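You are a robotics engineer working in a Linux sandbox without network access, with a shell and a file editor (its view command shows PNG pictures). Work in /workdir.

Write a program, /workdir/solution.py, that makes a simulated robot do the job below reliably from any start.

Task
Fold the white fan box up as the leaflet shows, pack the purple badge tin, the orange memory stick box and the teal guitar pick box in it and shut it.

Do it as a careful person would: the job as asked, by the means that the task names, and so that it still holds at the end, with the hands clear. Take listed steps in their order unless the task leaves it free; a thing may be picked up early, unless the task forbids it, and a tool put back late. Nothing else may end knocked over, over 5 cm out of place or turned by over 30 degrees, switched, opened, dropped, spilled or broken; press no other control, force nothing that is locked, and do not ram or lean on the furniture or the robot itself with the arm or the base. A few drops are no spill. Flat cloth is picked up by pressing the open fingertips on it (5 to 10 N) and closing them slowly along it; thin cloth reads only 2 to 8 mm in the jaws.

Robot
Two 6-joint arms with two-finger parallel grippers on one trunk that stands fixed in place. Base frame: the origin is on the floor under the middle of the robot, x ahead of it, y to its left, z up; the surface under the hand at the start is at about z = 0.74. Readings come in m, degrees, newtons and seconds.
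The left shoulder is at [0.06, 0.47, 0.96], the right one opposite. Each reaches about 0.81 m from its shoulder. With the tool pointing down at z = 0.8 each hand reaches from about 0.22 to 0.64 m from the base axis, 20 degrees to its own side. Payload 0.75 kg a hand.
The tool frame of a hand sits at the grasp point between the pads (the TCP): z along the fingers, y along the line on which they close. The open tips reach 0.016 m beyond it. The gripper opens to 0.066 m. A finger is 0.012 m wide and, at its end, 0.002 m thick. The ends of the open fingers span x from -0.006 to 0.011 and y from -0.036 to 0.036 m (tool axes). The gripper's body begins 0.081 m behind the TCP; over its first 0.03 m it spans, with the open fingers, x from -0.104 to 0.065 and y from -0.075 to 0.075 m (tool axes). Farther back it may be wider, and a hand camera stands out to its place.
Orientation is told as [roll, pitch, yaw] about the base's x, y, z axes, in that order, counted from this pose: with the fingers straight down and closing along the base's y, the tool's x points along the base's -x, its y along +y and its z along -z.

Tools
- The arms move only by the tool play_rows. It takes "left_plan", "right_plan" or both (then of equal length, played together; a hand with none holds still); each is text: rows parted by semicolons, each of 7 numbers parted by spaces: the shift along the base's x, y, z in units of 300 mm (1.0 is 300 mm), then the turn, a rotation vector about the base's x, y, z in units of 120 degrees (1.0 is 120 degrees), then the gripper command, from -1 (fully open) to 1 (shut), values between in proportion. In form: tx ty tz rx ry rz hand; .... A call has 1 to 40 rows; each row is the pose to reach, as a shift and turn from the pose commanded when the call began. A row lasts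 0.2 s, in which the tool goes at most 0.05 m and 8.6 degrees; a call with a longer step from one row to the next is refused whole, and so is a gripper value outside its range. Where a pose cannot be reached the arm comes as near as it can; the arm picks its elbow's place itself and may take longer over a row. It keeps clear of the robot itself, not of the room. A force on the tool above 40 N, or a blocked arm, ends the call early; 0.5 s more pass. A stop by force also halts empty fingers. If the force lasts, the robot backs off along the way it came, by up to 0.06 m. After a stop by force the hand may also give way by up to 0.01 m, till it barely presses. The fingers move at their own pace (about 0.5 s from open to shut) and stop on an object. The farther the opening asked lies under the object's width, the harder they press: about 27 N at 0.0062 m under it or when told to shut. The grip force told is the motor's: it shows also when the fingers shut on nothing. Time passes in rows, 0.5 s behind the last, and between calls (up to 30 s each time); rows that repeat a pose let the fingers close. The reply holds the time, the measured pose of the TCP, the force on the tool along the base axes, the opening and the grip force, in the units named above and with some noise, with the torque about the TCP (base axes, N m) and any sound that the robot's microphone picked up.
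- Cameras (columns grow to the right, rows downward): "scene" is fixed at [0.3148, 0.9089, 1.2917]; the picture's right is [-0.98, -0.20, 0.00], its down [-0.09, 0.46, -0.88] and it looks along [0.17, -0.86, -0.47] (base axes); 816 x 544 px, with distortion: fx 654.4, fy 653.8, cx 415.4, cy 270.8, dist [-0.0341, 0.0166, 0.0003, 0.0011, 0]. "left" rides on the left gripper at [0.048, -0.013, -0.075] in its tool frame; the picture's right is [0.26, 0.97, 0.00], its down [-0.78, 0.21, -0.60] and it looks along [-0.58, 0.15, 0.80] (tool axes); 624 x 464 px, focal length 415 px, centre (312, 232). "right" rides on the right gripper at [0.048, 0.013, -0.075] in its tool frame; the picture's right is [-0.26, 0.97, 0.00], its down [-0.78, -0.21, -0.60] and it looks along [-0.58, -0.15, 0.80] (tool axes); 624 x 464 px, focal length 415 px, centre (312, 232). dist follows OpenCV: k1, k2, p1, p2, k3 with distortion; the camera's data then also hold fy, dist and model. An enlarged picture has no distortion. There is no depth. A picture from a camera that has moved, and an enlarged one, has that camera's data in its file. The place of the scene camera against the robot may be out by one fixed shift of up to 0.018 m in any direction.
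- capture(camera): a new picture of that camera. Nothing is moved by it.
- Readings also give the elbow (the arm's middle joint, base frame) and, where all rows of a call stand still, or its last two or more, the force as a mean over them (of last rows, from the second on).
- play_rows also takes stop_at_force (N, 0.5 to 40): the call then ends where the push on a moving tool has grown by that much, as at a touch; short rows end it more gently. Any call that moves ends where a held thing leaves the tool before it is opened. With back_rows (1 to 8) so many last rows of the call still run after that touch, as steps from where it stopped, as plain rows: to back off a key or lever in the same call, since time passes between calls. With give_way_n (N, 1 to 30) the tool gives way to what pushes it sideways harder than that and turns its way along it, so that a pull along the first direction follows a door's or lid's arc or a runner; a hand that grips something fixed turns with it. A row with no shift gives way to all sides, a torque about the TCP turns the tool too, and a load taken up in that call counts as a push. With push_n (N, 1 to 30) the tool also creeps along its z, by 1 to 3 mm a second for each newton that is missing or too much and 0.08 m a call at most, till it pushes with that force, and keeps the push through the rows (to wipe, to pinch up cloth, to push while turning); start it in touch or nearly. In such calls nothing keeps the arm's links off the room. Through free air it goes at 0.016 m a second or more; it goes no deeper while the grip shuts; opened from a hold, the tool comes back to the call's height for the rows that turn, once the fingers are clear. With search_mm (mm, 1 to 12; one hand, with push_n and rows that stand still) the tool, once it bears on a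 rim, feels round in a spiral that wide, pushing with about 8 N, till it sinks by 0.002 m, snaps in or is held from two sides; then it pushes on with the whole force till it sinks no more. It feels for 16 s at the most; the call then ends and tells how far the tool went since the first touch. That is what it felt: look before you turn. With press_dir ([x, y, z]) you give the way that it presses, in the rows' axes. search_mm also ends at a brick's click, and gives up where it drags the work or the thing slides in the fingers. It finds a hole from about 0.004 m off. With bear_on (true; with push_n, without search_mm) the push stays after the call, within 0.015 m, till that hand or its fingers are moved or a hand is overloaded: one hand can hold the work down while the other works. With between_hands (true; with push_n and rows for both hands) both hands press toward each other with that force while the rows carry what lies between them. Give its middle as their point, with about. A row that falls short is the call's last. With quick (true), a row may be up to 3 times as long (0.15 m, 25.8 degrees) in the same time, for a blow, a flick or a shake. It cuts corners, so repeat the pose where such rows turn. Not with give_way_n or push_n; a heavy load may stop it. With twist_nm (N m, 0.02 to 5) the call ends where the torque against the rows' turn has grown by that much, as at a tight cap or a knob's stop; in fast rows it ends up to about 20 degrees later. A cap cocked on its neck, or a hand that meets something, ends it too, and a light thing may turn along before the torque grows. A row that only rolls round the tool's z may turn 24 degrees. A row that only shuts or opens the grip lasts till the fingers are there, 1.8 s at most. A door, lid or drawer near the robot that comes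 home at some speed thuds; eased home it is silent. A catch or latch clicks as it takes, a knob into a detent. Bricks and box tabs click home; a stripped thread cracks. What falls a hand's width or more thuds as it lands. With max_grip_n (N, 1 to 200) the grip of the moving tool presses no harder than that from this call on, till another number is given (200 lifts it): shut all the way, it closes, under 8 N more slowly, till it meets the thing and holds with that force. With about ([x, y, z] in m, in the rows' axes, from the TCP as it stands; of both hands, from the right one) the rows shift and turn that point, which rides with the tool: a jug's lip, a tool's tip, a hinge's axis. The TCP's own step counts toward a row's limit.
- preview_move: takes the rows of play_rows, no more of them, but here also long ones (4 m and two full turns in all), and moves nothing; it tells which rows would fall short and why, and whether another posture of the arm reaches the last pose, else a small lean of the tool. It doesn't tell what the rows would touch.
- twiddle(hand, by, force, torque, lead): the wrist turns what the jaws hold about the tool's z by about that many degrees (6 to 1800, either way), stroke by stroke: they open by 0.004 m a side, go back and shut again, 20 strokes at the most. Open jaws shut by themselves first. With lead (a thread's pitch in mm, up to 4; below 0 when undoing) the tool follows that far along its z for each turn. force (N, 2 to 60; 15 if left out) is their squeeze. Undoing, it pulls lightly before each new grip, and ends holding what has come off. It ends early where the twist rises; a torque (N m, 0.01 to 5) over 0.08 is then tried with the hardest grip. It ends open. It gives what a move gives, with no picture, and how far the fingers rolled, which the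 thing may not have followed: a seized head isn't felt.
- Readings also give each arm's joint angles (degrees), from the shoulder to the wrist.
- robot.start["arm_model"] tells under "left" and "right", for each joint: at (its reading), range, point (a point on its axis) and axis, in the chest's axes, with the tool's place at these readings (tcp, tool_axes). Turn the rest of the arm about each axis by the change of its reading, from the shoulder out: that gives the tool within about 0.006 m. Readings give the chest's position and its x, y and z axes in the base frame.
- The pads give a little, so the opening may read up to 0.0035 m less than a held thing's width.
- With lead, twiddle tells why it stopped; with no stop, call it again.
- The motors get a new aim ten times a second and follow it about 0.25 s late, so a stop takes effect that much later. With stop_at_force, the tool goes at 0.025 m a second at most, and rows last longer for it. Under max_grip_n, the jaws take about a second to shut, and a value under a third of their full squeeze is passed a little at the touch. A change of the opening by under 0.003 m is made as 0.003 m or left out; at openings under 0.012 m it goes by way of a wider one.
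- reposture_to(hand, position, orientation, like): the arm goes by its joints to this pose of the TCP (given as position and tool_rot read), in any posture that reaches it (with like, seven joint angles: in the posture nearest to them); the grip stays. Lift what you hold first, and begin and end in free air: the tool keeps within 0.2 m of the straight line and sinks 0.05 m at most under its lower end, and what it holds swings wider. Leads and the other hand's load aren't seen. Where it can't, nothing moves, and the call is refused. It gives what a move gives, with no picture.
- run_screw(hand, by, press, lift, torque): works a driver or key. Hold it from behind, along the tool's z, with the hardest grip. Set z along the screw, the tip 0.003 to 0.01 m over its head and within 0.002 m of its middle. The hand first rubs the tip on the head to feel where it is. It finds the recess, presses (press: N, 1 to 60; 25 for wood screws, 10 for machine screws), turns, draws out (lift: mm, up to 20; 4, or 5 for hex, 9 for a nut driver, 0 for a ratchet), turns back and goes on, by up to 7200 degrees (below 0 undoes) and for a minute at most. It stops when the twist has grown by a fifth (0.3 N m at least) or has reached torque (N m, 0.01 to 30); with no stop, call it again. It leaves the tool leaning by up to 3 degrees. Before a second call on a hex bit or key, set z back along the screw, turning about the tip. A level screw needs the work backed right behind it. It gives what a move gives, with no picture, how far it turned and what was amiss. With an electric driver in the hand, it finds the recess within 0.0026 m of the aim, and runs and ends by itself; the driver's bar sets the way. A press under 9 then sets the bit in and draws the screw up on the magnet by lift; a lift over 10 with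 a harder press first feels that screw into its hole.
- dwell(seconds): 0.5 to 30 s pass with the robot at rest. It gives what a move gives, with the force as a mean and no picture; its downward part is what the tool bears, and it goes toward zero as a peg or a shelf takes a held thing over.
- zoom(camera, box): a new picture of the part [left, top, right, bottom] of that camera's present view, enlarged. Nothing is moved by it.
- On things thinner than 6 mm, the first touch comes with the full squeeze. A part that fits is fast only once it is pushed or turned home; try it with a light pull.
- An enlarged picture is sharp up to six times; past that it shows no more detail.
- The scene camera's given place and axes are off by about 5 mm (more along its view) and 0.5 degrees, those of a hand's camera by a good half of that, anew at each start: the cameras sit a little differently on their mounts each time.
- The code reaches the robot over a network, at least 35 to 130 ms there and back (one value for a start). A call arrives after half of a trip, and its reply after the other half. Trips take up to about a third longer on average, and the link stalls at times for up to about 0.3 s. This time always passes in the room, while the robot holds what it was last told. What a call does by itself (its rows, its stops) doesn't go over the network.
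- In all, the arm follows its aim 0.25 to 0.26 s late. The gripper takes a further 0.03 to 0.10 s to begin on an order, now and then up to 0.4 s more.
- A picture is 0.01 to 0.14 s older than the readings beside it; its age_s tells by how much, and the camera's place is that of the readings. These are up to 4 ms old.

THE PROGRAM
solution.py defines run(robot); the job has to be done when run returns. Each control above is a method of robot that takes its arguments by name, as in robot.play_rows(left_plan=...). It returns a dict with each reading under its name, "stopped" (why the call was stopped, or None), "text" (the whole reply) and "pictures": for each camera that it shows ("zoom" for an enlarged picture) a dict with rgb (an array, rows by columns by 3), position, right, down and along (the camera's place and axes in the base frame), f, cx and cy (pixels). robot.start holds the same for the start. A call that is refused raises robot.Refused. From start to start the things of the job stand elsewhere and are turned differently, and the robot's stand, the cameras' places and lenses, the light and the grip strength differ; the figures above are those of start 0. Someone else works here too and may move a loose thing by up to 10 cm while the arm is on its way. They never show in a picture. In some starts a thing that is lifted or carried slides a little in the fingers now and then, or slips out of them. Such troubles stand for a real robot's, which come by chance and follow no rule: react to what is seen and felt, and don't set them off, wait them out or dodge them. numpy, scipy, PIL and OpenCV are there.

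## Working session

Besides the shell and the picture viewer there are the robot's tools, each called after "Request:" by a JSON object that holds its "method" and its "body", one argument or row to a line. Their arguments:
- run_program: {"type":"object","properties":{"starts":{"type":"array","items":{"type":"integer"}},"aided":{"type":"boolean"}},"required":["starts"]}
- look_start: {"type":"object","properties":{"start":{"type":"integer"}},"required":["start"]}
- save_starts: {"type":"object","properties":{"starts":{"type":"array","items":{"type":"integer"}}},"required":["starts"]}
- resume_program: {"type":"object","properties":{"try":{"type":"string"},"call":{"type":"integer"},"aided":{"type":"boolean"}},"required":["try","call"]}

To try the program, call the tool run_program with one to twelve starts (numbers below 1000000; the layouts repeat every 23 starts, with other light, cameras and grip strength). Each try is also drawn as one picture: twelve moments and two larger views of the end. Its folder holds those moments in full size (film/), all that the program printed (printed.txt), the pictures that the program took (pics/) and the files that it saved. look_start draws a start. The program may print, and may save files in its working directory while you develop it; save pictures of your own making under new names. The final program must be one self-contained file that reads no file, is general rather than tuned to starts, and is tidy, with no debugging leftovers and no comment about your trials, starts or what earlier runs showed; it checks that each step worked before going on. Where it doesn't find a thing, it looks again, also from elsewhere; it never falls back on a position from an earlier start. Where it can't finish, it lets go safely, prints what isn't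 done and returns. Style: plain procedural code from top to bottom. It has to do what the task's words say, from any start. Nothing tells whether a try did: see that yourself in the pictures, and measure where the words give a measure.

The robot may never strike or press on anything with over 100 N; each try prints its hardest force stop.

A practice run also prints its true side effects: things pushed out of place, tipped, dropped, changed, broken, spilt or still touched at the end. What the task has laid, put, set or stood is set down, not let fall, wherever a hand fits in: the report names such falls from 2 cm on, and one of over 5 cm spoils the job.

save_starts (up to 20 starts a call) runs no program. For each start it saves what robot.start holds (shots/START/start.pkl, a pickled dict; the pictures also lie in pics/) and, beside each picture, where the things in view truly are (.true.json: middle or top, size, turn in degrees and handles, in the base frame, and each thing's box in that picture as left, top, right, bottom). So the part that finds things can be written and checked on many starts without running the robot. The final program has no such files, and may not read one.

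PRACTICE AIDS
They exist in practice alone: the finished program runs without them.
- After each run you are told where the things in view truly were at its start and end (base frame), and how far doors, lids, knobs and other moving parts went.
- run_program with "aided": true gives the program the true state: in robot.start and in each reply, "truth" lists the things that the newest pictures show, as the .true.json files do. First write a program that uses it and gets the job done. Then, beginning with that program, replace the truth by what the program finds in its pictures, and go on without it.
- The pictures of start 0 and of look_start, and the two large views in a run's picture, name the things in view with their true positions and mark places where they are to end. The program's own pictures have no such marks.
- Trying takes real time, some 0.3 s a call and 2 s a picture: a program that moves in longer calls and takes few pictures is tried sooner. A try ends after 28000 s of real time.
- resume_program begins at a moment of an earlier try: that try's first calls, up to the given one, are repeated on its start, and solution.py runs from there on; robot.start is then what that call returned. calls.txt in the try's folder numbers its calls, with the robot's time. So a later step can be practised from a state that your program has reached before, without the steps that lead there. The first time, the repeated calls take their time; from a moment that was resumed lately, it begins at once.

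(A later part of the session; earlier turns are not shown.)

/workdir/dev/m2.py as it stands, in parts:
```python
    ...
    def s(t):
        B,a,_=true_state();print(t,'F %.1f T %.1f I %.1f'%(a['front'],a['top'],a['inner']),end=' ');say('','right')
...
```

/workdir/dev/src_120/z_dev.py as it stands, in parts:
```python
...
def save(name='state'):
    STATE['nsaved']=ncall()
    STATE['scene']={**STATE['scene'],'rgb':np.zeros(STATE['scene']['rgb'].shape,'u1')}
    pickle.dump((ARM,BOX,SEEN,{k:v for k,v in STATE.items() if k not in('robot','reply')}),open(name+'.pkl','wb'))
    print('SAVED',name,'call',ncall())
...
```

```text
truly, parts that move: white fan box right front ear turns from 90 (shut) to 0 (open) degrees: -0 at the start, -30 to 157.3 on the way, 89.6 at the end; white fan box wall top turns from 90 (shut) to 0 (open) degrees: -0 at the start, -0 to 89.1 on the way, 87.2 at the end; white fan box inner wall turns from 90 (shut) to 0 (open) degrees: 0 at the start, 0 to 122 on the way, 92.2 at the end; white fan box front wall turns from 90 (shut) to 0 (open) degrees: -0 at the start, -0.2 to 90.7 on the way, 89.4 at the end; white fan box right side turns from 90 (shut) to 0 (open) degrees: 0 at the start, 0 to 149.6 on the way, 89.1 at the end; white fan box left front ear turns from 90 (shut) to 0 (open) degrees: -0 at the start, -28.3 to 155.8 on the way, 89.6 at the end; white fan box left side turns from 90 (shut) to 0 (open) degrees: 0 at the start, 0 to 149.5 on the way, 89.1 at the end; white fan box right back ear turns from 90 (shut) to 0 (open) degrees: 0 at the start, -30.2 to 155.7 on the way, 89.3 at the end
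The box is folded, packed and shut.

start 71: the program ran to its end; ended at 1361 s after 769 calls; force stops 5, the hardest at 48 N; side effects: none; picture: runs/121_start71/film.png
truly, at the start (base frame, m): white fan box middle [0.523, 0.173, 0.741], turned 3.0 degrees; purple badge tin middle [0.491, -0.126, 0.758], turned 162.0 degrees; white fan box inside top [0.523, 0.175, 0.743], turned 3.0 degrees; orange memory stick box middle [0.435, -0.183, 0.757], turned 143.0 degrees; teal guitar pick box middle [0.409, -0.258, 0.757], turned 159.0 degrees; white fan box left side middle [0.414, 0.168, 0.741], turned to 0.0 degrees (shut 90.0, open 0.0); white fan box left back ear middle [0.41, 0.259, 0.741], turned to 0.0 degrees (shut 90.0, open 0.0); white fan box left front ear middle [0.42, 0.074, 0.741], turned to -0.0 degrees (shut 90.0, open 0.0); white fan box back wall middle [0.518, 0.265, 0.741], turned to -0.0 degrees (shut 90.0, open 0.0); white fan box front wall middle [0.528, 0.082, 0.741], turned to -0.0 degrees (shut 90.0, open 0.0); white fan box left lid wing middle [0.415, 0.349, 0.741], turned to 0.0 degrees (shut 90.0, open 0.0); white fan box wall top middle [0.53, 0.056, 0.741], turned to -0.0 degrees (shut 90.0, open 0.0); white fan box inner wall middle [0.531, 0.031, 0.741], turned to 0.0 degrees (shut 90.0, open 0.0); white fan box lid middle [0.514, 0.351, 0.741], turned to 0.0 degrees (shut 90.0, open 0.0); brown goods board middle [0.443, -0.188, 0.744], turned 150.0 degrees; white fan box right side middle [0.632, 0.179, 0.741], turned to 0.0 degrees (shut 90.0, open 0.0)
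truly, at the end (base frame, m): white fan box middle [0.391, 0.185, 0.741], turned -19.0 degrees; white fan box inside top [0.392, 0.187, 0.743], turned -19.0 degrees; white fan box left back ear middle [0.354, 0.267, 0.764], turned to 89.3 degrees (shut 90.0, open 0.0); white fan box left lid wing middle [0.316, 0.215, 0.77], turned to 93.3 degrees (shut 90.0, open 0.0); white fan box left side middle [0.309, 0.213, 0.764], turned to 89.1 degrees (shut 90.0, open 0.0); white fan box lid middle [0.394, 0.192, 0.787], turned to 92.7 degrees (shut 90.0, open 0.0); white fan box back wall middle [0.414, 0.251, 0.764], turned to 87.2 degrees (shut 90.0, open 0.0); white fan box wall top middle [0.37, 0.122, 0.787], turned to 87.5 degrees (shut 90.0, open 0.0); white fan box lid flap middle [0.373, 0.13, 0.769], turned to 86.8 degrees (shut 90.0, open 0.0); white fan box inner wall middle [0.371, 0.126, 0.765], turned to 91.6 degrees (shut 90.0, open 0.0); white fan box front wall middle [0.369, 0.119, 0.764], turned to 89.3 degrees (shut 90.0, open 0.0); white fan box right lid wing middle [0.469, 0.163, 0.77], turned to 93.4 degrees (shut 90.0, open 0.0); white fan box right side middle [0.474, 0.157, 0.764], turned to 89.1 degrees (shut 90.0, open 0.0)
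truly, parts that move: white fan box left side turns from 90 (shut) to 0 (open) degrees: 0 at the start, 0 to 149.4 on the way, 89.1 at the end; white fan box left back ear turns from 90 (shut) to 0 (open) degrees: 0 at the start, -28.4 to 153.2 on the way, 89.3 at the end; white fan box left front ear turns from 90 (shut) to 0 (open) degrees: -0 at the start, -28.3 to 154.5 on the way, 89.6 at the end; white fan box back wall turns from 90 (shut) to 0 (open) degrees: -0 at the start, -0.9 to 90.6 on the way, 87.2 at the end; white fan box front wall turns from 90 (shut) to 0 (open) degrees: -0 at the start, -0.1 to 91.2 on the way, 89.3 at the end; white fan box left lid wing turns from 90 (shut) to 0 (open) degrees: 0 at the start, 0 to 168.8 on the way, 93.3 at the end; white fan box wall top turns from 90 (shut) to 0 (open) degrees: -0 at the start, -0 to 89.6 on the way, 87.5 at the end; white fan box inner wall turns from 90 (shut) to 0 (open) degrees: 0 at the start, 0 to 123.8 on the way, 91.6 at the end
The box is folded, packed and shut.

start 72: the program ran to its end; ended at 1281 s after 719 calls; force stops 0; side effects: none; picture: runs/121_start72/film.png
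truly, at the start (base frame, m): white fan box middle [0.421, 0.29, 0.741], turned -91.0 degrees; purple badge tin middle [0.438, -0.018, 0.758], turned -167.0 degrees; white fan box inside top [0.422, 0.29, 0.743], turned -91.0 degrees; orange memory stick box middle [0.42, -0.096, 0.757], turned 174.0 degrees; teal guitar pick box middle [0.437, -0.174, 0.757], turned -170.0 degrees; white fan box right front ear middle [0.324, 0.182, 0.741], turned to -0.0 degrees (shut 90.0, open 0.0); white fan box right side middle [0.419, 0.18, 0.741], turned to 0.0 degrees (shut 90.0, open 0.0); white fan box front wall middle [0.329, 0.291, 0.741], turned to -0.0 degrees (shut 90.0, open 0.0); white fan box wall top middle [0.303, 0.292, 0.741], turned to -0.0 degrees (shut 90.0, open 0.0); white fan box inner wall middle [0.277, 0.292, 0.741], turned to 0.0 degrees (shut 90.0, open 0.0); white fan box right back ear middle [0.51, 0.179, 0.741], turned to 0.0 degrees (shut 90.0, open 0.0); white fan box back wall middle [0.512, 0.288, 0.741], turned to -0.0 degrees (shut 90.0, open 0.0); white fan box left front ear middle [0.328, 0.4, 0.741], turned to -0.0 degrees (shut 90.0, open 0.0); white fan box left side middle [0.423, 0.399, 0.741], turned to 0.0 degrees (shut 90.0, open 0.0); white fan box right lid wing middle [0.6, 0.187, 0.741], turned to 0.0 degrees (shut 90.0, open 0.0); white fan box left back ear middle [0.514, 0.397, 0.741], turned to 0.0 degrees (shut 90.0, open 0.0)
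truly, at the end (base frame, m): white fan box middle [0.385, 0.179, 0.741], turned -19.0 degrees; white fan box inside top [0.385, 0.18, 0.743], turned -19.0 degrees; white fan box left back ear middle [0.348, 0.261, 0.764], turned to 89.3 degrees (shut 90.0, open 0.0); white fan box left lid wing middle [0.308, 0.209, 0.77], turned to 88.6 degrees (shut 90.0, open 0.0); white fan box left side middle [0.302, 0.206, 0.764], turned to 89.1 degrees (shut 90.0, open 0.0); white fan box back wall middle [0.407, 0.245, 0.764], turned to 87.1 degrees (shut 90.0, open 0.0); white fan box lid middle [0.387, 0.186, 0.787], turned to 92.5 degrees (shut 90.0, open 0.0); white fan box wall top middle [0.364, 0.116, 0.787], turned to 87.0 degrees (shut 90.0, open 0.0); white fan box lid flap middle [0.366, 0.124, 0.769], turned to 87.0 degrees (shut 90.0, open 0.0); white fan box inner wall middle [0.365, 0.12, 0.765], turned to 92.1 degrees (shut 90.0, open 0.0); white fan box front wall middle [0.363, 0.113, 0.764], turned to 89.3 degrees (shut 90.0, open 0.0); white fan box right lid wing middle [0.464, 0.157, 0.77], turned to 88.1 degrees (shut 90.0, open 0.0); white fan box right side middle [0.467, 0.151, 0.764], turned to 89.1 degrees (shut 90.0, open 0.0)
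truly, parts that move: white fan box right front ear turns from 90 (shut) to 0 (open) degrees: -0 at the start, -30.1 to 159.1 on the way, 89.6 at the end; white fan box right side turns from 90 (shut) to 0 (open) degrees: 0 at the start, 0 to 149.9 on the way, 89.1 at the end; white fan box front wall turns from 90 (shut) to 0 (open) degrees: -0 at the start, -0.1 to 90.8 on the way, 89.3 at the end; white fan box wall top turns from 90 (shut) to 0 (open) degrees: -0 at the start, -0 to 89.3 on the way, 87 at the end; white fan box inner wall turns from 90 (shut) to 0 (open) degrees: 0 at the start, 0 to 119 on the way, 92.1 at the end; white fan box right back ear turns from 90 (shut) to 0 (open) degrees: 0 at the start, -30.3 to 155.9 on the way, 89.3 at the end; white fan box back wall turns from 90 (shut) to 0 (open) degrees: -0 at the start, -0.8 to 90.6 on the way, 87.1 at the end; white fan box left front ear turns from 90 (shut) to 0 (open) degrees: -0 at the start, -31.5 to 154.2 on the way, 89.6 at the end
The box is folded, packed and shut.

start 73: the program ran to its end; ended at 1453 s after 805 calls; force stops 8, the hardest at 46 N; side effects: none; picture: runs/121_start73/film.png
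truly, at the start (base frame, m): white fan box middle [0.446, 0.179, 0.741], turned -59.0 degrees; purple badge tin middle [0.447, -0.276, 0.758], turned 47.0 degrees; white fan box inside top [0.447, 0.18, 0.743], turned -59.0 degrees; orange memory stick box middle [0.418, -0.201, 0.757], turned 28.0 degrees; teal guitar pick box middle [0.36, -0.146, 0.757], turned 44.0 degrees; brown goods board middle [0.41, -0.206, 0.744], turned 35.0 degrees; white fan box wall top middle [0.344, 0.119, 0.741], turned to -0.0 degrees (shut 90.0, open 0.0); white fan box inner wall middle [0.322, 0.106, 0.741], turned to 0.0 degrees (shut 90.0, open 0.0); white fan box front wall middle [0.367, 0.132, 0.741], turned to -0.0 degrees (shut 90.0, open 0.0); white fan box left front ear middle [0.309, 0.225, 0.741], turned to -0.0 degrees (shut 90.0, open 0.0); white fan box right front ear middle [0.42, 0.037, 0.741], turned to -0.0 degrees (shut 90.0, open 0.0); white fan box left side middle [0.39, 0.273, 0.741], turned to 0.0 degrees (shut 90.0, open 0.0); white fan box right side middle [0.501, 0.085, 0.741], turned to 0.0 degrees (shut 90.0, open 0.0); white fan box back wall middle [0.525, 0.226, 0.741], turned to -0.0 degrees (shut 90.0, open 0.0); white fan box left back ear middle [0.469, 0.319, 0.741], turned to 0.0 degrees (shut 90.0, open 0.0); white fan box right back ear middle [0.58, 0.132, 0.741], turned to 0.0 degrees (shut 90.0, open 0.0)
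truly, at the end (base frame, m): white fan box middle [0.389, 0.177, 0.741], turned -18.0 degrees; white fan box left back ear middle [0.352, 0.259, 0.764], turned to 89.3 degrees (shut 90.0, open 0.0); white fan box left lid wing middle [0.313, 0.207, 0.77], turned to 89.9 degrees (shut 90.0, open 0.0); white fan box left side middle [0.307, 0.204, 0.764], turned to 89.1 degrees (shut 90.0, open 0.0); white fan box back wall middle [0.411, 0.244, 0.764], turned to 87.2 degrees (shut 90.0, open 0.0); white fan box lid middle [0.391, 0.184, 0.787], turned to 92.3 degrees (shut 90.0, open 0.0); white fan box wall top middle [0.368, 0.114, 0.787], turned to 87.6 degrees (shut 90.0, open 0.0); white fan box lid flap middle [0.371, 0.122, 0.769], turned to 87.1 degrees (shut 90.0, open 0.0); white fan box inner wall middle [0.37, 0.118, 0.765], turned to 91.5 degrees (shut 90.0, open 0.0); white fan box right lid wing middle [0.467, 0.156, 0.77], turned to 96.7 degrees (shut 90.0, open 0.0); white fan box front wall middle [0.367, 0.111, 0.764], turned to 89.3 degrees (shut 90.0, open 0.0); white fan box right side middle [0.472, 0.15, 0.764], turned to 89.1 degrees (shut 90.0, open 0.0)
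truly, parts that move: white fan box wall top turns from 90 (shut) to 0 (open) degrees: -0 at the start, -0 to 89.8 on the way, 87.6 at the end; white fan box inner wall turns from 90 (shut) to 0 (open) degrees: 0 at the start, -0.7 to 121.3 on the way, 91.5 at the end; white fan box front wall turns from 90 (shut) to 0 (open) degrees: -0 at the start, -0.5 to 91.2 on the way, 89.3 at the end; white fan box left front ear turns from 90 (shut) to 0 (open) degrees: -0 at the start, -30.8 to 155.9 on the way, 89.6 at the end; white fan box right front ear turns from 90 (shut) to 0 (open) degrees: -0 at the start, -33.3 to 158.1 on the way, 89.6 at the end; white fan box left side turns from 90 (shut) to 0 (open) degrees: 0 at the start, 0 to 150 on the way, 89.1 at the end; white fan box right side turns from 90 (shut) to 0 (open) degrees: 0 at the start, 0 to 150.6 on the way, 89.1 at the end; white fan box back wall turns from 90 (shut) to 0 (open) degrees: -0 at the start, -0.6 to 90.6 on the way, 87.2 at the end
The box is folded, packed and shut.

start 74: the program ran to its end; ended at 1284 s after 714 calls; force stops 2, the hardest at 41 N; side effects: none; picture: runs/121_start74/film.png
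truly, at the start (base frame, m): white fan box middle [0.364, 0.195, 0.741], turned -108.0 degrees; purple badge tin middle [0.443, -0.205, 0.758], turned 75.0 degrees; white fan box inside top [0.366, 0.194, 0.743], turned -108.0 degrees; orange memory stick box middle [0.382, -0.152, 0.757], turned 56.0 degrees; teal guitar pick box middle [0.306, -0.13, 0.757], turned 72.0 degrees; brown goods board middle [0.378, -0.161, 0.744], turned 63.0 degrees; white fan box right side middle [0.331, 0.091, 0.741], turned to 0.0 degrees (shut 90.0, open 0.0); white fan box right front ear middle [0.241, 0.12, 0.741], turned to -0.0 degrees (shut 90.0, open 0.0); white fan box front wall middle [0.277, 0.223, 0.741], turned to -0.0 degrees (shut 90.0, open 0.0); white fan box right back ear middle [0.418, 0.063, 0.741], turned to 0.0 degrees (shut 90.0, open 0.0); white fan box wall top middle [0.252, 0.231, 0.741], turned to -0.0 degrees (shut 90.0, open 0.0); white fan box back wall middle [0.452, 0.167, 0.741], turned to -0.0 degrees (shut 90.0, open 0.0); white fan box inner wall middle [0.228, 0.238, 0.741], turned to 0.0 degrees (shut 90.0, open 0.0); white fan box left side middle [0.398, 0.299, 0.741], turned to 0.0 degrees (shut 90.0, open 0.0); white fan box left front ear middle [0.308, 0.327, 0.741], turned to -0.0 degrees (shut 90.0, open 0.0); white fan box right lid wing middle [0.507, 0.045, 0.741], turned to 0.0 degrees (shut 90.0, open 0.0)
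truly, at the end (base frame, m): white fan box middle [0.39, 0.188, 0.741], turned -18.0 degrees; white fan box inside top [0.39, 0.189, 0.743], turned -18.0 degrees; white fan box left back ear middle [0.351, 0.269, 0.764], turned to 89.3 degrees (shut 90.0, open 0.0); white fan box left lid wing middle [0.312, 0.217, 0.77], turned to 87.5 degrees (shut 90.0, open 0.0); white fan box left side middle [0.307, 0.214, 0.764], turned to 89.1 degrees (shut 90.0, open 0.0); white fan box lid middle [0.392, 0.194, 0.787], turned to 92.6 degrees (shut 90.0, open 0.0); white fan box back wall middle [0.411, 0.254, 0.764], turned to 87.2 degrees (shut 90.0, open 0.0); white fan box left front ear middle [0.314, 0.143, 0.764], turned to 89.6 degrees (shut 90.0, open 0.0); white fan box wall top middle [0.37, 0.125, 0.787], turned to 85.7 degrees (shut 90.0, open 0.0); white fan box lid flap middle [0.372, 0.133, 0.769], turned to 86.9 degrees (shut 90.0, open 0.0); white fan box inner wall middle [0.371, 0.128, 0.765], turned to 93.4 degrees (shut 90.0, open 0.0); white fan box front wall middle [0.369, 0.121, 0.764], turned to 89.3 degrees (shut 90.0, open 0.0); white fan box right lid wing middle [0.468, 0.167, 0.77], turned to 94.1 degrees (shut 90.0, open 0.0); white fan box right side middle [0.472, 0.161, 0.764], turned to 89.1 degrees (shut 90.0, open 0.0)
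truly, parts that move: white fan box right side turns from 90 (shut) to 0 (open) degrees: 0 at the start, 0 to 151.4 on the way, 89.1 at the end; white fan box right front ear turns from 90 (shut) to 0 (open) degrees: -0 at the start, -35.9 to 156.5 on the way, 89.6 at the end; white fan box front wall turns from 90 (shut) to 0 (open) degrees: -0 at the start, -0.1 to 91 on the way, 89.3 at the end; white fan box right back ear turns from 90 (shut) to 0 (open) degrees: 0 at the start, -36.2 to 155.9 on the way, 89.3 at the end; white fan box wall top turns from 90 (shut) to 0 (open) degrees: -0 at the start, -0 to 88.7 on the way, 85.7 at the end; white fan box back wall turns from 90 (shut) to 0 (open) degrees: -0 at the start, -0.9 to 90.6 on the way, 87.2 at the end; white fan box inner wall turns from 90 (shut) to 0 (open) degrees: 0 at the start, 0 to 121.4 on the way, 93.4 at the end; white fan box left side turns from 90 (shut) to 0 (open) degrees: 0 at the start, 0 to 149.9 on the way, 89.1 at the end
The box is folded, packed and shut.

start 75: the program ran to its end; ended at 1568 s after 813 calls; force stops 0; side effects: none; picture: runs/121_start75/film.png
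truly, at the start (base frame, m): white fan box middle [0.448, 0.164, 0.741], turned -35.0 degrees; purple badge tin middle [0.392, -0.211, 0.758], turned -60.0 degrees; white fan box inside top [0.449, 0.166, 0.743], turned -35.0 degrees; orange memory stick box middle [0.472, -0.206, 0.757], turned -79.0 degrees; teal guitar pick box middle [0.542, -0.168, 0.757], turned -63.0 degrees; brown goods board middle [0.469, -0.197, 0.744], turned -72.0 degrees; white fan box left front ear middle [0.304, 0.149, 0.741], turned to -0.0 degrees (shut 90.0, open 0.0); white fan box inner wall middle [0.366, 0.047, 0.741], turned to 0.0 degrees (shut 90.0, open 0.0); white fan box wall top middle [0.381, 0.068, 0.741], turned to -0.0 degrees (shut 90.0, open 0.0); white fan box front wall middle [0.395, 0.089, 0.741], turned to -0.0 degrees (shut 90.0, open 0.0); white fan box left side middle [0.358, 0.227, 0.741], turned to 0.0 degrees (shut 90.0, open 0.0); white fan box right front ear middle [0.484, 0.025, 0.741], turned to -0.0 degrees (shut 90.0, open 0.0); white fan box left back ear middle [0.41, 0.301, 0.741], turned to 0.0 degrees (shut 90.0, open 0.0); white fan box right side middle [0.537, 0.102, 0.741], turned to 0.0 degrees (shut 90.0, open 0.0); white fan box back wall middle [0.5, 0.24, 0.741], turned to -0.0 degrees (shut 90.0, open 0.0)
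truly, at the end (base frame, m): white fan box middle [0.376, 0.17, 0.741], turned -18.0 degrees; teal guitar pick box middle [0.402, 0.15, 0.751], turned 72.0 degrees; white fan box left back ear middle [0.339, 0.251, 0.764], turned to 89.3 degrees (shut 90.0, open 0.0); white fan box left lid wing middle [0.3, 0.199, 0.774], turned to 89.6 degrees (shut 90.0, open 0.0); white fan box lid middle [0.379, 0.177, 0.79], turned to 89.6 degrees (shut 90.0, open 0.0); white fan box left side middle [0.294, 0.197, 0.764], turned to 89.7 degrees (shut 90.0, open 0.0); white fan box back wall middle [0.398, 0.236, 0.764], turned to 86.9 degrees (shut 90.0, open 0.0); white fan box wall top middle [0.356, 0.107, 0.787], turned to 88.1 degrees (shut 90.0, open 0.0); white fan box lid flap middle [0.358, 0.115, 0.776], turned to 89.1 degrees (shut 90.0, open 0.0); white fan box inner wall middle [0.357, 0.111, 0.765], turned to 91.0 degrees (shut 90.0, open 0.0); white fan box right lid wing middle [0.455, 0.148, 0.774], turned to 90.3 degrees (shut 90.0, open 0.0); white fan box front wall middle [0.355, 0.104, 0.764], turned to 89.3 degrees (shut 90.0, open 0.0); white fan box right side middle [0.459, 0.143, 0.764], turned to 89.7 degrees (shut 90.0, open 0.0)
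truly, parts that move: white fan box left front ear turns from 90 (shut) to 0 (open) degrees: -0 at the start, -31.7 to 157.5 on the way, 89.6 at the end; white fan box inner wall turns from 90 (shut) to 0 (open) degrees: 0 at the start, 0 to 111.7 on the way, 91 at the end; white fan box wall top turns from 90 (shut) to 0 (open) degrees: -0 at the start, -0 to 90.3 on the way, 88.1 at the end; white fan box front wall turns from 90 (shut) to 0 (open) degrees: -0 at the start, -0.1 to 90.6 on the way, 89.3 at the end; white fan box left side turns from 90 (shut) to 0 (open) degrees: 0 at the start, 0 to 150.2 on the way, 89.7 at the end; white fan box right front ear turns from 90 (shut) to 0 (open) degrees: -0 at the start, -27.6 to 157.2 on the way, 89.6 at the end; white fan box left back ear turns from 90 (shut) to 0 (open) degrees: 0 at the start, -32 to 156.5 on the way, 89.3 at the end; white fan box right side turns from 90 (shut) to 0 (open) degrees: 0 at the start, 0 to 148.9 on the way, 89.7 at the end
The box is folded, packed and shut.

start 76: the program ran to its end; ended at 1450 s after 775 calls; force stops 5, the hardest at 46 N; side effects: none; picture: runs/121_start76/film.png
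truly, at the start (base frame, m): white fan box middle [0.492, 0.216, 0.741], turned 8.0 degrees; purple badge tin middle [0.543, -0.205, 0.758], turned 97.0 degrees; white fan box inside top [0.492, 0.218, 0.743], turned 8.0 degrees; orange memory stick box middle [0.467, -0.178, 0.757], turned 78.0 degrees; teal guitar pick box middle [0.388, -0.186, 0.757], turned 94.0 degrees; brown goods board middle [0.466, -0.188, 0.744], turned 85.0 degrees; white fan box left front ear middle [0.398, 0.107, 0.741], turned to -0.0 degrees (shut 90.0, open 0.0); white fan box left side middle [0.384, 0.2, 0.741], turned to 0.0 degrees (shut 90.0, open 0.0); white fan box left back ear middle [0.371, 0.29, 0.741], turned to 0.0 degrees (shut 90.0, open 0.0); white fan box front wall middle [0.505, 0.125, 0.741], turned to -0.0 degrees (shut 90.0, open 0.0); white fan box wall top middle [0.509, 0.099, 0.741], turned to -0.0 degrees (shut 90.0, open 0.0); white fan box inner wall middle [0.513, 0.074, 0.741], turned to 0.0 degrees (shut 90.0, open 0.0); white fan box back wall middle [0.479, 0.307, 0.741], turned to -0.0 degrees (shut 90.0, open 0.0); white fan box left lid wing middle [0.368, 0.381, 0.741], turned to 0.0 degrees (shut 90.0, open 0.0); white fan box right front ear middle [0.613, 0.138, 0.741], turned to -0.0 degrees (shut 90.0, open 0.0); white fan box right side middle [0.6, 0.232, 0.741], turned to 0.0 degrees (shut 90.0, open 0.0)
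truly, at the end (base frame, m): white fan box middle [0.38, 0.181, 0.741], turned -17.0 degrees; white fan box left back ear middle [0.342, 0.262, 0.764], turned to 89.3 degrees (shut 90.0, open 0.0); white fan box left lid wing middle [0.304, 0.209, 0.77], turned to 93.3 degrees (shut 90.0, open 0.0); white fan box left side middle [0.298, 0.207, 0.764], turned to 89.2 degrees (shut 90.0, open 0.0); white fan box back wall middle [0.401, 0.248, 0.764], turned to 87.2 degrees (shut 90.0, open 0.0); white fan box lid middle [0.383, 0.187, 0.787], turned to 92.7 degrees (shut 90.0, open 0.0); white fan box wall top middle [0.361, 0.118, 0.787], turned to 88.3 degrees (shut 90.0, open 0.0); white fan box left front ear middle [0.305, 0.135, 0.764], turned to 89.6 degrees (shut 90.0, open 0.0); white fan box lid flap middle [0.363, 0.125, 0.769], turned to 86.8 degrees (shut 90.0, open 0.0); white fan box inner wall middle [0.362, 0.121, 0.765], turned to 90.8 degrees (shut 90.0, open 0.0); white fan box right lid wing middle [0.459, 0.16, 0.77], turned to 94.1 degrees (shut 90.0, open 0.0); white fan box front wall middle [0.36, 0.114, 0.764], turned to 89.3 degrees (shut 90.0, open 0.0); white fan box right side middle [0.463, 0.154, 0.764], turned to 89.2 degrees (shut 90.0, open 0.0)
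truly, parts that move: white fan box left front ear turns from 90 (shut) to 0 (open) degrees: -0 at the start, -29.2 to 153.2 on the way, 89.6 at the end; white fan box left side turns from 90 (shut) to 0 (open) degrees: 0 at the start, 0 to 149.7 on the way, 89.2 at the end; white fan box left back ear turns from 90 (shut) to 0 (open) degrees: 0 at the start, -29.4 to 155.1 on the way, 89.3 at the end; white fan box front wall turns from 90 (shut) to 0 (open) degrees: -0 at the start, -0.1 to 91.2 on the way, 89.3 at the end; white fan box wall top turns from 90 (shut) to 0 (open) degrees: -0 at the start, -0 to 90.4 on the way, 88.3 at the end; white fan box inner wall turns from 90 (shut) to 0 (open) degrees: 0 at the start, 0 to 119.8 on the way, 90.8 at the end; white fan box back wall turns from 90 (shut) to 0 (open) degrees: -0 at the start, -1.3 to 90.6 on the way, 87.2 at the end; white fan box left lid wing turns from 90 (shut) to 0 (open) degrees: 0 at the start, 0 to 166.5 on the way, 93.3 at the end
The box is folded, packed and shut.

start 77: the program ran to its end; ended at 1447 s after 782 calls; force stops 0; side effects: none; picture: runs/121_start77/film.png
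truly, at the start (base frame, m): white fan box middle [0.441, 0.144, 0.741], turned -16.0 degrees; purple badge tin middle [0.394, -0.254, 0.758], turned 22.0 degrees; white fan box inside top [0.442, 0.146, 0.743], turned -16.0 degrees; orange memory stick box middle [0.4, -0.174, 0.757], turned 3.0 degrees; teal guitar pick box middle [0.372, -0.1, 0.757], turned 19.0 degrees; white fan box left side middle [0.336, 0.174, 0.741], turned to 0.0 degrees (shut 90.0, open 0.0); white fan box left back ear middle [0.362, 0.262, 0.741], turned to 0.0 degrees (shut 90.0, open 0.0); brown goods board middle [0.39, -0.175, 0.744], turned 10.0 degrees; white fan box back wall middle [0.467, 0.232, 0.741], turned to -0.0 degrees (shut 90.0, open 0.0); white fan box left front ear middle [0.31, 0.084, 0.741], turned to -0.0 degrees (shut 90.0, open 0.0); white fan box front wall middle [0.416, 0.056, 0.741], turned to -0.0 degrees (shut 90.0, open 0.0); white fan box wall top middle [0.409, 0.031, 0.741], turned to -0.0 degrees (shut 90.0, open 0.0); white fan box left lid wing middle [0.396, 0.345, 0.741], turned to 0.0 degrees (shut 90.0, open 0.0); white fan box lid middle [0.49, 0.315, 0.741], turned to 0.0 degrees (shut 90.0, open 0.0); white fan box inner wall middle [0.402, 0.007, 0.741], turned to 0.0 degrees (shut 90.0, open 0.0); white fan box right side middle [0.546, 0.114, 0.741], turned to 0.0 degrees (shut 90.0, open 0.0)
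truly, at the end (base frame, m): white fan box middle [0.384, 0.178, 0.741], turned -16.0 degrees; white fan box left back ear middle [0.343, 0.259, 0.764], turned to 89.3 degrees (shut 90.0, open 0.0); white fan box left lid wing middle [0.306, 0.205, 0.77], turned to 89.7 degrees (shut 90.0, open 0.0); white fan box back wall middle [0.403, 0.246, 0.764], turned to 87.1 degrees (shut 90.0, open 0.0); white fan box left side middle [0.3, 0.202, 0.764], turned to 89.1 degrees (shut 90.0, open 0.0); white fan box lid middle [0.386, 0.185, 0.787], turned to 92.4 degrees (shut 90.0, open 0.0); white fan box wall top middle [0.365, 0.115, 0.787], turned to 87.2 degrees (shut 90.0, open 0.0); white fan box left front ear middle [0.309, 0.131, 0.764], turned to 89.6 degrees (shut 90.0, open 0.0); white fan box lid flap middle [0.368, 0.123, 0.769], turned to 87.0 degrees (shut 90.0, open 0.0); white fan box inner wall middle [0.366, 0.119, 0.765], turned to 91.9 degrees (shut 90.0, open 0.0); white fan box right lid wing middle [0.464, 0.16, 0.77], turned to 90.0 degrees (shut 90.0, open 0.0); white fan box front wall middle [0.365, 0.112, 0.764], turned to 89.3 degrees (shut 90.0, open 0.0); white fan box right side middle [0.467, 0.154, 0.764], turned to 89.1 degrees (shut 90.0, open 0.0)
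truly, parts that move: white fan box left side turns from 90 (shut) to 0 (open) degrees: 0 at the start, 0 to 149.2 on the way, 89.1 at the end; white fan box left back ear turns from 90 (shut) to 0 (open) degrees: 0 at the start, -27.9 to 155.2 on the way, 89.3 at the end; white fan box back wall turns from 90 (shut) to 0 (open) degrees: -0 at the start, -1.1 to 90.6 on the way, 87.1 at the end; white fan box left front ear turns from 90 (shut) to 0 (open) degrees: -0 at the start, -27.8 to 157.2 on the way, 89.6 at the end; white fan box front wall turns from 90 (shut) to 0 (open) degrees: -0 at the start, -0.1 to 90.6 on the way, 89.3 at the end; white fan box wall top turns from 90 (shut) to 0 (open) degrees: -0 at the start, -0.1 to 89.5 on the way, 87.2 at the end; white fan box left lid wing turns from 90 (shut) to 0 (open) degrees: 0 at the start, 0 to 167.4 on the way, 89.7 at the end; white fan box lid turns from 90 (shut) to 0 (open) degrees: 0 at the start, -0.1 to 92.4 on the way, 92.4 at the end
The box is folded, packed and shut.

start 83: the program ran to its end; ended at 1401 s after 775 calls; force stops 7, the hardest at 47 N; side effects: none; picture: runs/121_start83/film.png
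truly, at the start (base frame, m): white fan box middle [0.319, 0.133, 0.741], turned -73.0 degrees; purple badge tin middle [0.589, -0.166, 0.758], turned 64.0 degrees; white fan box inside top [0.32, 0.134, 0.743], turned -73.0 degrees; orange memory stick box middle [0.539, -0.102, 0.757], turned 45.0 degrees; teal guitar pick box middle [0.468, -0.066, 0.757], turned 61.0 degrees; white fan box right front ear middle [0.26, 0.002, 0.741], turned to -0.0 degrees (shut 90.0, open 0.0); white fan box right side middle [0.35, 0.029, 0.741], turned to 0.0 degrees (shut 90.0, open 0.0); white fan box front wall middle [0.231, 0.107, 0.741], turned to -0.0 degrees (shut 90.0, open 0.0); white fan box wall top middle [0.206, 0.099, 0.741], turned to -0.0 degrees (shut 90.0, open 0.0); white fan box inner wall middle [0.182, 0.092, 0.741], turned to -0.0 degrees (shut 90.0, open 0.0); brown goods board middle [0.533, -0.11, 0.744], turned 52.0 degrees; white fan box right back ear middle [0.438, 0.055, 0.741], turned to 0.0 degrees (shut 90.0, open 0.0); white fan box left front ear middle [0.197, 0.21, 0.741], turned to -0.0 degrees (shut 90.0, open 0.0); white fan box left side middle [0.287, 0.238, 0.741], turned to 0.0 degrees (shut 90.0, open 0.0); white fan box back wall middle [0.407, 0.16, 0.741], turned to -0.0 degrees (shut 90.0, open 0.0); white fan box left back ear middle [0.375, 0.264, 0.741], turned to 0.0 degrees (shut 90.0, open 0.0)
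truly, at the end (base frame, m): white fan box middle [0.357, 0.161, 0.741], turned -22.0 degrees; white fan box inside top [0.357, 0.162, 0.743], turned -22.0 degrees; teal guitar pick box middle [0.382, 0.139, 0.751], turned -112.0 degrees; white fan box left back ear middle [0.325, 0.245, 0.764], turned to 89.3 degrees (shut 90.0, open 0.0); white fan box left lid wing middle [0.283, 0.195, 0.77], turned to 93.0 degrees (shut 90.0, open 0.0); white fan box back wall middle [0.383, 0.226, 0.764], turned to 87.2 degrees (shut 90.0, open 0.0); white fan box lid middle [0.359, 0.168, 0.787], turned to 92.7 degrees (shut 90.0, open 0.0); white fan box left side middle [0.276, 0.194, 0.764], turned to 89.1 degrees (shut 90.0, open 0.0); white fan box wall top middle [0.332, 0.1, 0.787], turned to 87.2 degrees (shut 90.0, open 0.0); white fan box left front ear middle [0.278, 0.122, 0.764], turned to 89.6 degrees (shut 90.0, open 0.0); white fan box lid flap middle [0.335, 0.107, 0.769], turned to 86.8 degrees (shut 90.0, open 0.0); white fan box inner wall middle [0.333, 0.103, 0.765], turned to 91.8 degrees (shut 90.0, open 0.0); white fan box right lid wing middle [0.434, 0.134, 0.77], turned to 89.9 degrees (shut 90.0, open 0.0); white fan box front wall middle [0.33, 0.097, 0.764], turned to 89.3 degrees (shut 90.0, open 0.0); white fan box right side middle [0.437, 0.128, 0.764], turned to 89.1 degrees (shut 90.0, open 0.0); white fan box right front ear middle [0.386, 0.078, 0.764], turned to 89.6 degrees (shut 90.0, open 0.0)
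truly, parts that move: white fan box right front ear turns from 90 (shut) to 0 (open) degrees: -0 at the start, -30.7 to 159.2 on the way, 89.6 at the end; white fan box right side turns from 90 (shut) to 0 (open) degrees: 0 at the start, 0 to 150.2 on the way, 89.1 at the end; white fan box front wall turns from 90 (shut) to 0 (open) degrees: -0 at the start, -0.1 to 90.7 on the way, 89.3 at the end; white fan box wall top turns from 90 (shut) to 0 (open) degrees: -0 at the start, -0 to 89.6 on the way, 87.2 at the end; white fan box inner wall turns from 90 (shut) to 0 (open) degrees: -0 at the start, -0 to 123.3 on the way, 91.8 at the end; white fan box right back ear turns from 90 (shut) to 0 (open) degrees: 0 at the start, -30.9 to 156.6 on the way, 89.3 at the end; white fan box left front ear turns from 90 (shut) to 0 (open) degrees: -0 at the start, -33.1 to 155.9 on the way, 89.6 at the end; white fan box left side turns from 90 (shut) to 0 (open) degrees: 0 at the start, 0 to 150.7 on the way, 89.1 at the end
The box is folded, packed and shut.

start 90: the program ran to its end; ended at 1392 s after 717 calls; force stops 2, the hardest at 40 N; side effects: none; picture: runs/121_start90/film.png
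truly, at the start (base frame, m): white fan box middle [0.343, 0.154, 0.741], turned -34.0 degrees; purple badge tin middle [0.622, -0.128, 0.758], turned 74.0 degrees; white fan box inside top [0.344, 0.155, 0.743], turned -34.0 degrees; orange memory stick box middle [0.562, -0.074, 0.757], turned 55.0 degrees; teal guitar pick box middle [0.486, -0.051, 0.757], turned 71.0 degrees; white fan box front wall middle [0.292, 0.078, 0.741], turned to -0.0 degrees (shut 90.0, open 0.0); white fan box wall top middle [0.278, 0.056, 0.741], turned to -0.0 degrees (shut 90.0, open 0.0); white fan box left side middle [0.252, 0.214, 0.741], turned to 0.0 degrees (shut 90.0, open 0.0); white fan box back wall middle [0.394, 0.23, 0.741], turned to -0.0 degrees (shut 90.0, open 0.0); white fan box inner wall middle [0.264, 0.035, 0.741], turned to -0.0 degrees (shut 90.0, open 0.0); white fan box right side middle [0.434, 0.094, 0.741], turned to 0.0 degrees (shut 90.0, open 0.0); white fan box left front ear middle [0.2, 0.136, 0.741], turned to -0.0 degrees (shut 90.0, open 0.0); white fan box right front ear middle [0.382, 0.015, 0.741], turned to -0.0 degrees (shut 90.0, open 0.0); white fan box left back ear middle [0.303, 0.29, 0.741], turned to 0.0 degrees (shut 90.0, open 0.0); white fan box right back ear middle [0.484, 0.17, 0.741], turned to 0.0 degrees (shut 90.0, open 0.0); white fan box lid middle [0.442, 0.303, 0.741], turned to -0.0 degrees (shut 90.0, open 0.0)
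truly, at the end (base frame, m): white fan box middle [0.359, 0.157, 0.741], turned -23.0 degrees; white fan box inside top [0.36, 0.159, 0.743], turned -23.0 degrees; teal guitar pick box middle [0.384, 0.134, 0.751], turned 67.0 degrees; white fan box left back ear middle [0.328, 0.242, 0.764], turned to 89.3 degrees (shut 90.0, open 0.0); white fan box left lid wing middle [0.287, 0.192, 0.77], turned to 94.2 degrees (shut 90.0, open 0.0); white fan box back wall middle [0.386, 0.222, 0.764], turned to 87.2 degrees (shut 90.0, open 0.0); white fan box left side middle [0.279, 0.19, 0.764], turned to 89.1 degrees (shut 90.0, open 0.0); white fan box lid middle [0.362, 0.164, 0.787], turned to 92.7 degrees (shut 90.0, open 0.0); white fan box wall top middle [0.334, 0.096, 0.787], turned to 86.9 degrees (shut 90.0, open 0.0); white fan box left front ear middle [0.28, 0.119, 0.764], turned to 89.6 degrees (shut 90.0, open 0.0); white fan box lid flap middle [0.337, 0.104, 0.769], turned to 86.8 degrees (shut 90.0, open 0.0); white fan box inner wall middle [0.336, 0.1, 0.765], turned to 92.2 degrees (shut 90.0, open 0.0); white fan box right lid wing middle [0.436, 0.13, 0.77], turned to 93.6 degrees (shut 90.0, open 0.0); white fan box front wall middle [0.333, 0.093, 0.764], turned to 89.3 degrees (shut 90.0, open 0.0); white fan box right side middle [0.44, 0.124, 0.764], turned to 89.1 degrees (shut 90.0, open 0.0)
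truly, parts that move: white fan box front wall turns from 90 (shut) to 0 (open) degrees: -0 at the start, -0.1 to 90.7 on the way, 89.3 at the end; white fan box wall top turns from 90 (shut) to 0 (open) degrees: -0 at the start, -0 to 89.2 on the way, 86.9 at the end; white fan box left side turns from 90 (shut) to 0 (open) degrees: 0 at the start, 0 to 150.5 on the way, 89.1 at the end; white fan box back wall turns from 90 (shut) to 0 (open) degrees: -0 at the start, -1.1 to 90.6 on the way, 87.2 at the end; white fan box inner wall turns from 90 (shut) to 0 (open) degrees: -0 at the start, -0 to 123.2 on the way, 92.2 at the end; white fan box right side turns from 90 (shut) to 0 (open) degrees: 0 at the start, 0 to 151 on the way, 89.1 at the end; white fan box left front ear turns from 90 (shut) to 0 (open) degrees: -0 at the start, -32.4 to 155.1 on the way, 89.6 at the end; white fan box right front ear turns from 90 (shut) to 0 (open) degrees: -0 at the start, -34.6 to 157.1 on the way, 89.6 at the end
The box is folded, packed and shut.
```

```bash
cd /workdir; cp solution.py dev/final_121.py; ls runs/121_start75; ls runs/121_start75/film; tail -45 runs/121_start75/calls.txt | cut -c1-220; ls runs/121_start75/pics | tail -8
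```

```text
calls.txt
film
film.png
pics
printed.txt
solution.py
00_0s.png
01_53s.png
02_111s.png
03_197s.png
04_276s.png
05_380s.png
06_532s.png
07_744s.png
08_968s.png
09_1190s.png
10_1399s.png
11_1568s.png
769 1444.5 s play_rows
770 1445.9 s play_rows
771 1448.1 s play_rows
772 1448.2 s capture
773 1448.4 s zoom
774 1463.4 s play_rows
775 1471.2 s play_rows
776 1474.5 s play_rows
777 1475.9 s play_rows
778 1478.1 s play_rows
779 1480.4 s play_rows
780 1481.9 s play_rows
781 1484.5 s play_rows
782 1485.9 s play_rows
783 1487.2 s play_rows
784 1488.4 s play_rows
785 1489.7 s play_rows
786 1491.8 s play_rows
787 1493.2 s play_rows
788 1495.7 s play_rows
789 1497.1 s play_rows
790 1498.3 s play_rows
791 1499.6 s play_rows
792 1500.8 s play_rows
793 1502.1 s play_rows
794 1504.1 s play_rows
795 1505.9 s play_rows
796 1508.6 s play_rows
797 1514.3 s play_rows
798 1516.6 s play_rows
799 1516.7 s capture
800 1516.8 s zoom
801 1534.2 s play_rows
802 1537.8 s play_rows
803 1539.2 s play_rows
804 1540.5 s play_rows
805 1542.2 s play_rows
806 1542.3 s capture
807 1542.5 s zoom
808 1561.3 s play_rows
809 1562.3 s play_rows
810 1563.6 s play_rows
811 1564.6 s play_rows
812 1566.9 s play_rows
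813 1568.3 s play_rows
856_left.json
856_left.png
857_zoom.json
857_zoom.png
863_left.json
863_left.png
864_zoom.json
864_zoom.png
```

View /workdir/runs/121_start75/film.png

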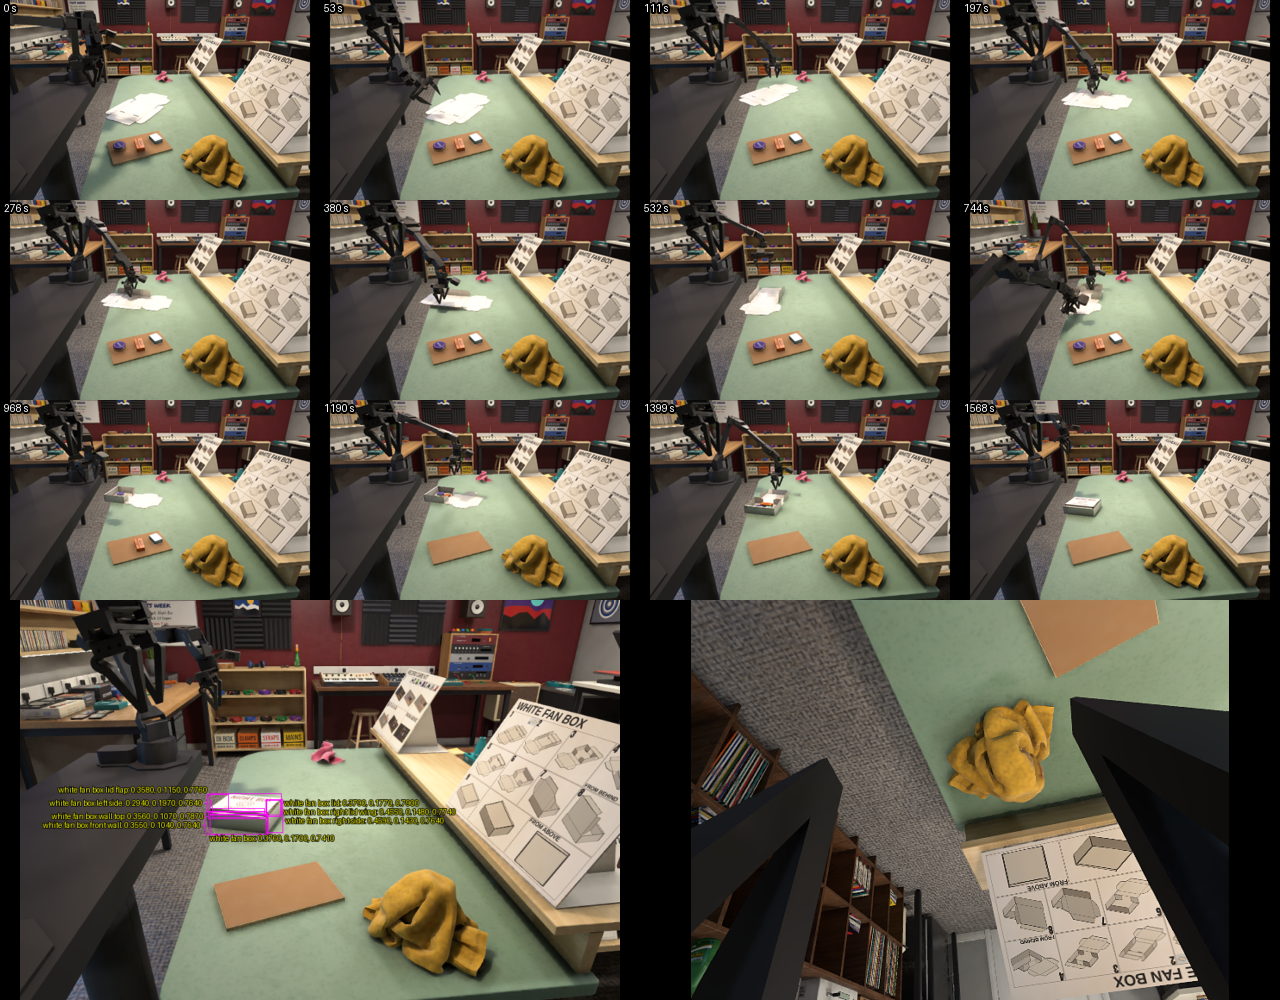

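```bash
cd /workdir; python3 - <<'E'
from PIL import Image
import glob
def last(run, n=4):
    f=sorted(glob.glob(run+'/pics/*.png'), key=lambda s:int(s.split('/')[-1].split('_')[0]))
    return f[-n:]
fs=last('runs/121_start75')+last('runs/121_start77',2)
print(fs)
W=Image.new('RGB',(3*624,2*464))
for i,f in enumerate([fs[0],fs[2],fs[4],fs[1],fs[3],fs[5]]):
    W.paste(Image.open(f).convert('RGB').resize((624,464)),((i%3)*624,(i//3)*464))
W.save('dev/cmp75.png')
E
cat src/c_cal.py | sed -n 1,400p | grep -n "def " 
```

```text
['runs/121_start75/pics/856_left.png', 'runs/121_start75/pics/857_zoom.png', 'runs/121_start75/pics/863_left.png', 'runs/121_start75/pics/864_zoom.png', 'runs/121_start77/pics/830_left.png', 'runs/121_start77/pics/831_zoom.png']
9:def place(x, y, yaw):
13:def find_ledge():
35:def off_ledge(points):
41:def station(x, y, yaw, hand=(0, 0)):
48:def park(h):
53:def viewing_posture(h, target, distance, tilt, towards, spin):
64:def overview(h, target, distance=.27, aside=0):
76:def find_blank():
90:def calibration_postures(h, area, count):
106:def calibrate(h, area, count=8):
131:def calibrate_right():
138:    def turned(h, degrees):
141:    def misfit(x):
156:def calibrate_scene():
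167:def match(views, searched, turn, leave_out, shape):
181:def bent_creases(but):
185:def sight(target, leave_out, aside=0, shapes=({},)):
210:def survey(guesses=(), u=0.0, v=0.0):
226:def refresh(h, least=.45):
```

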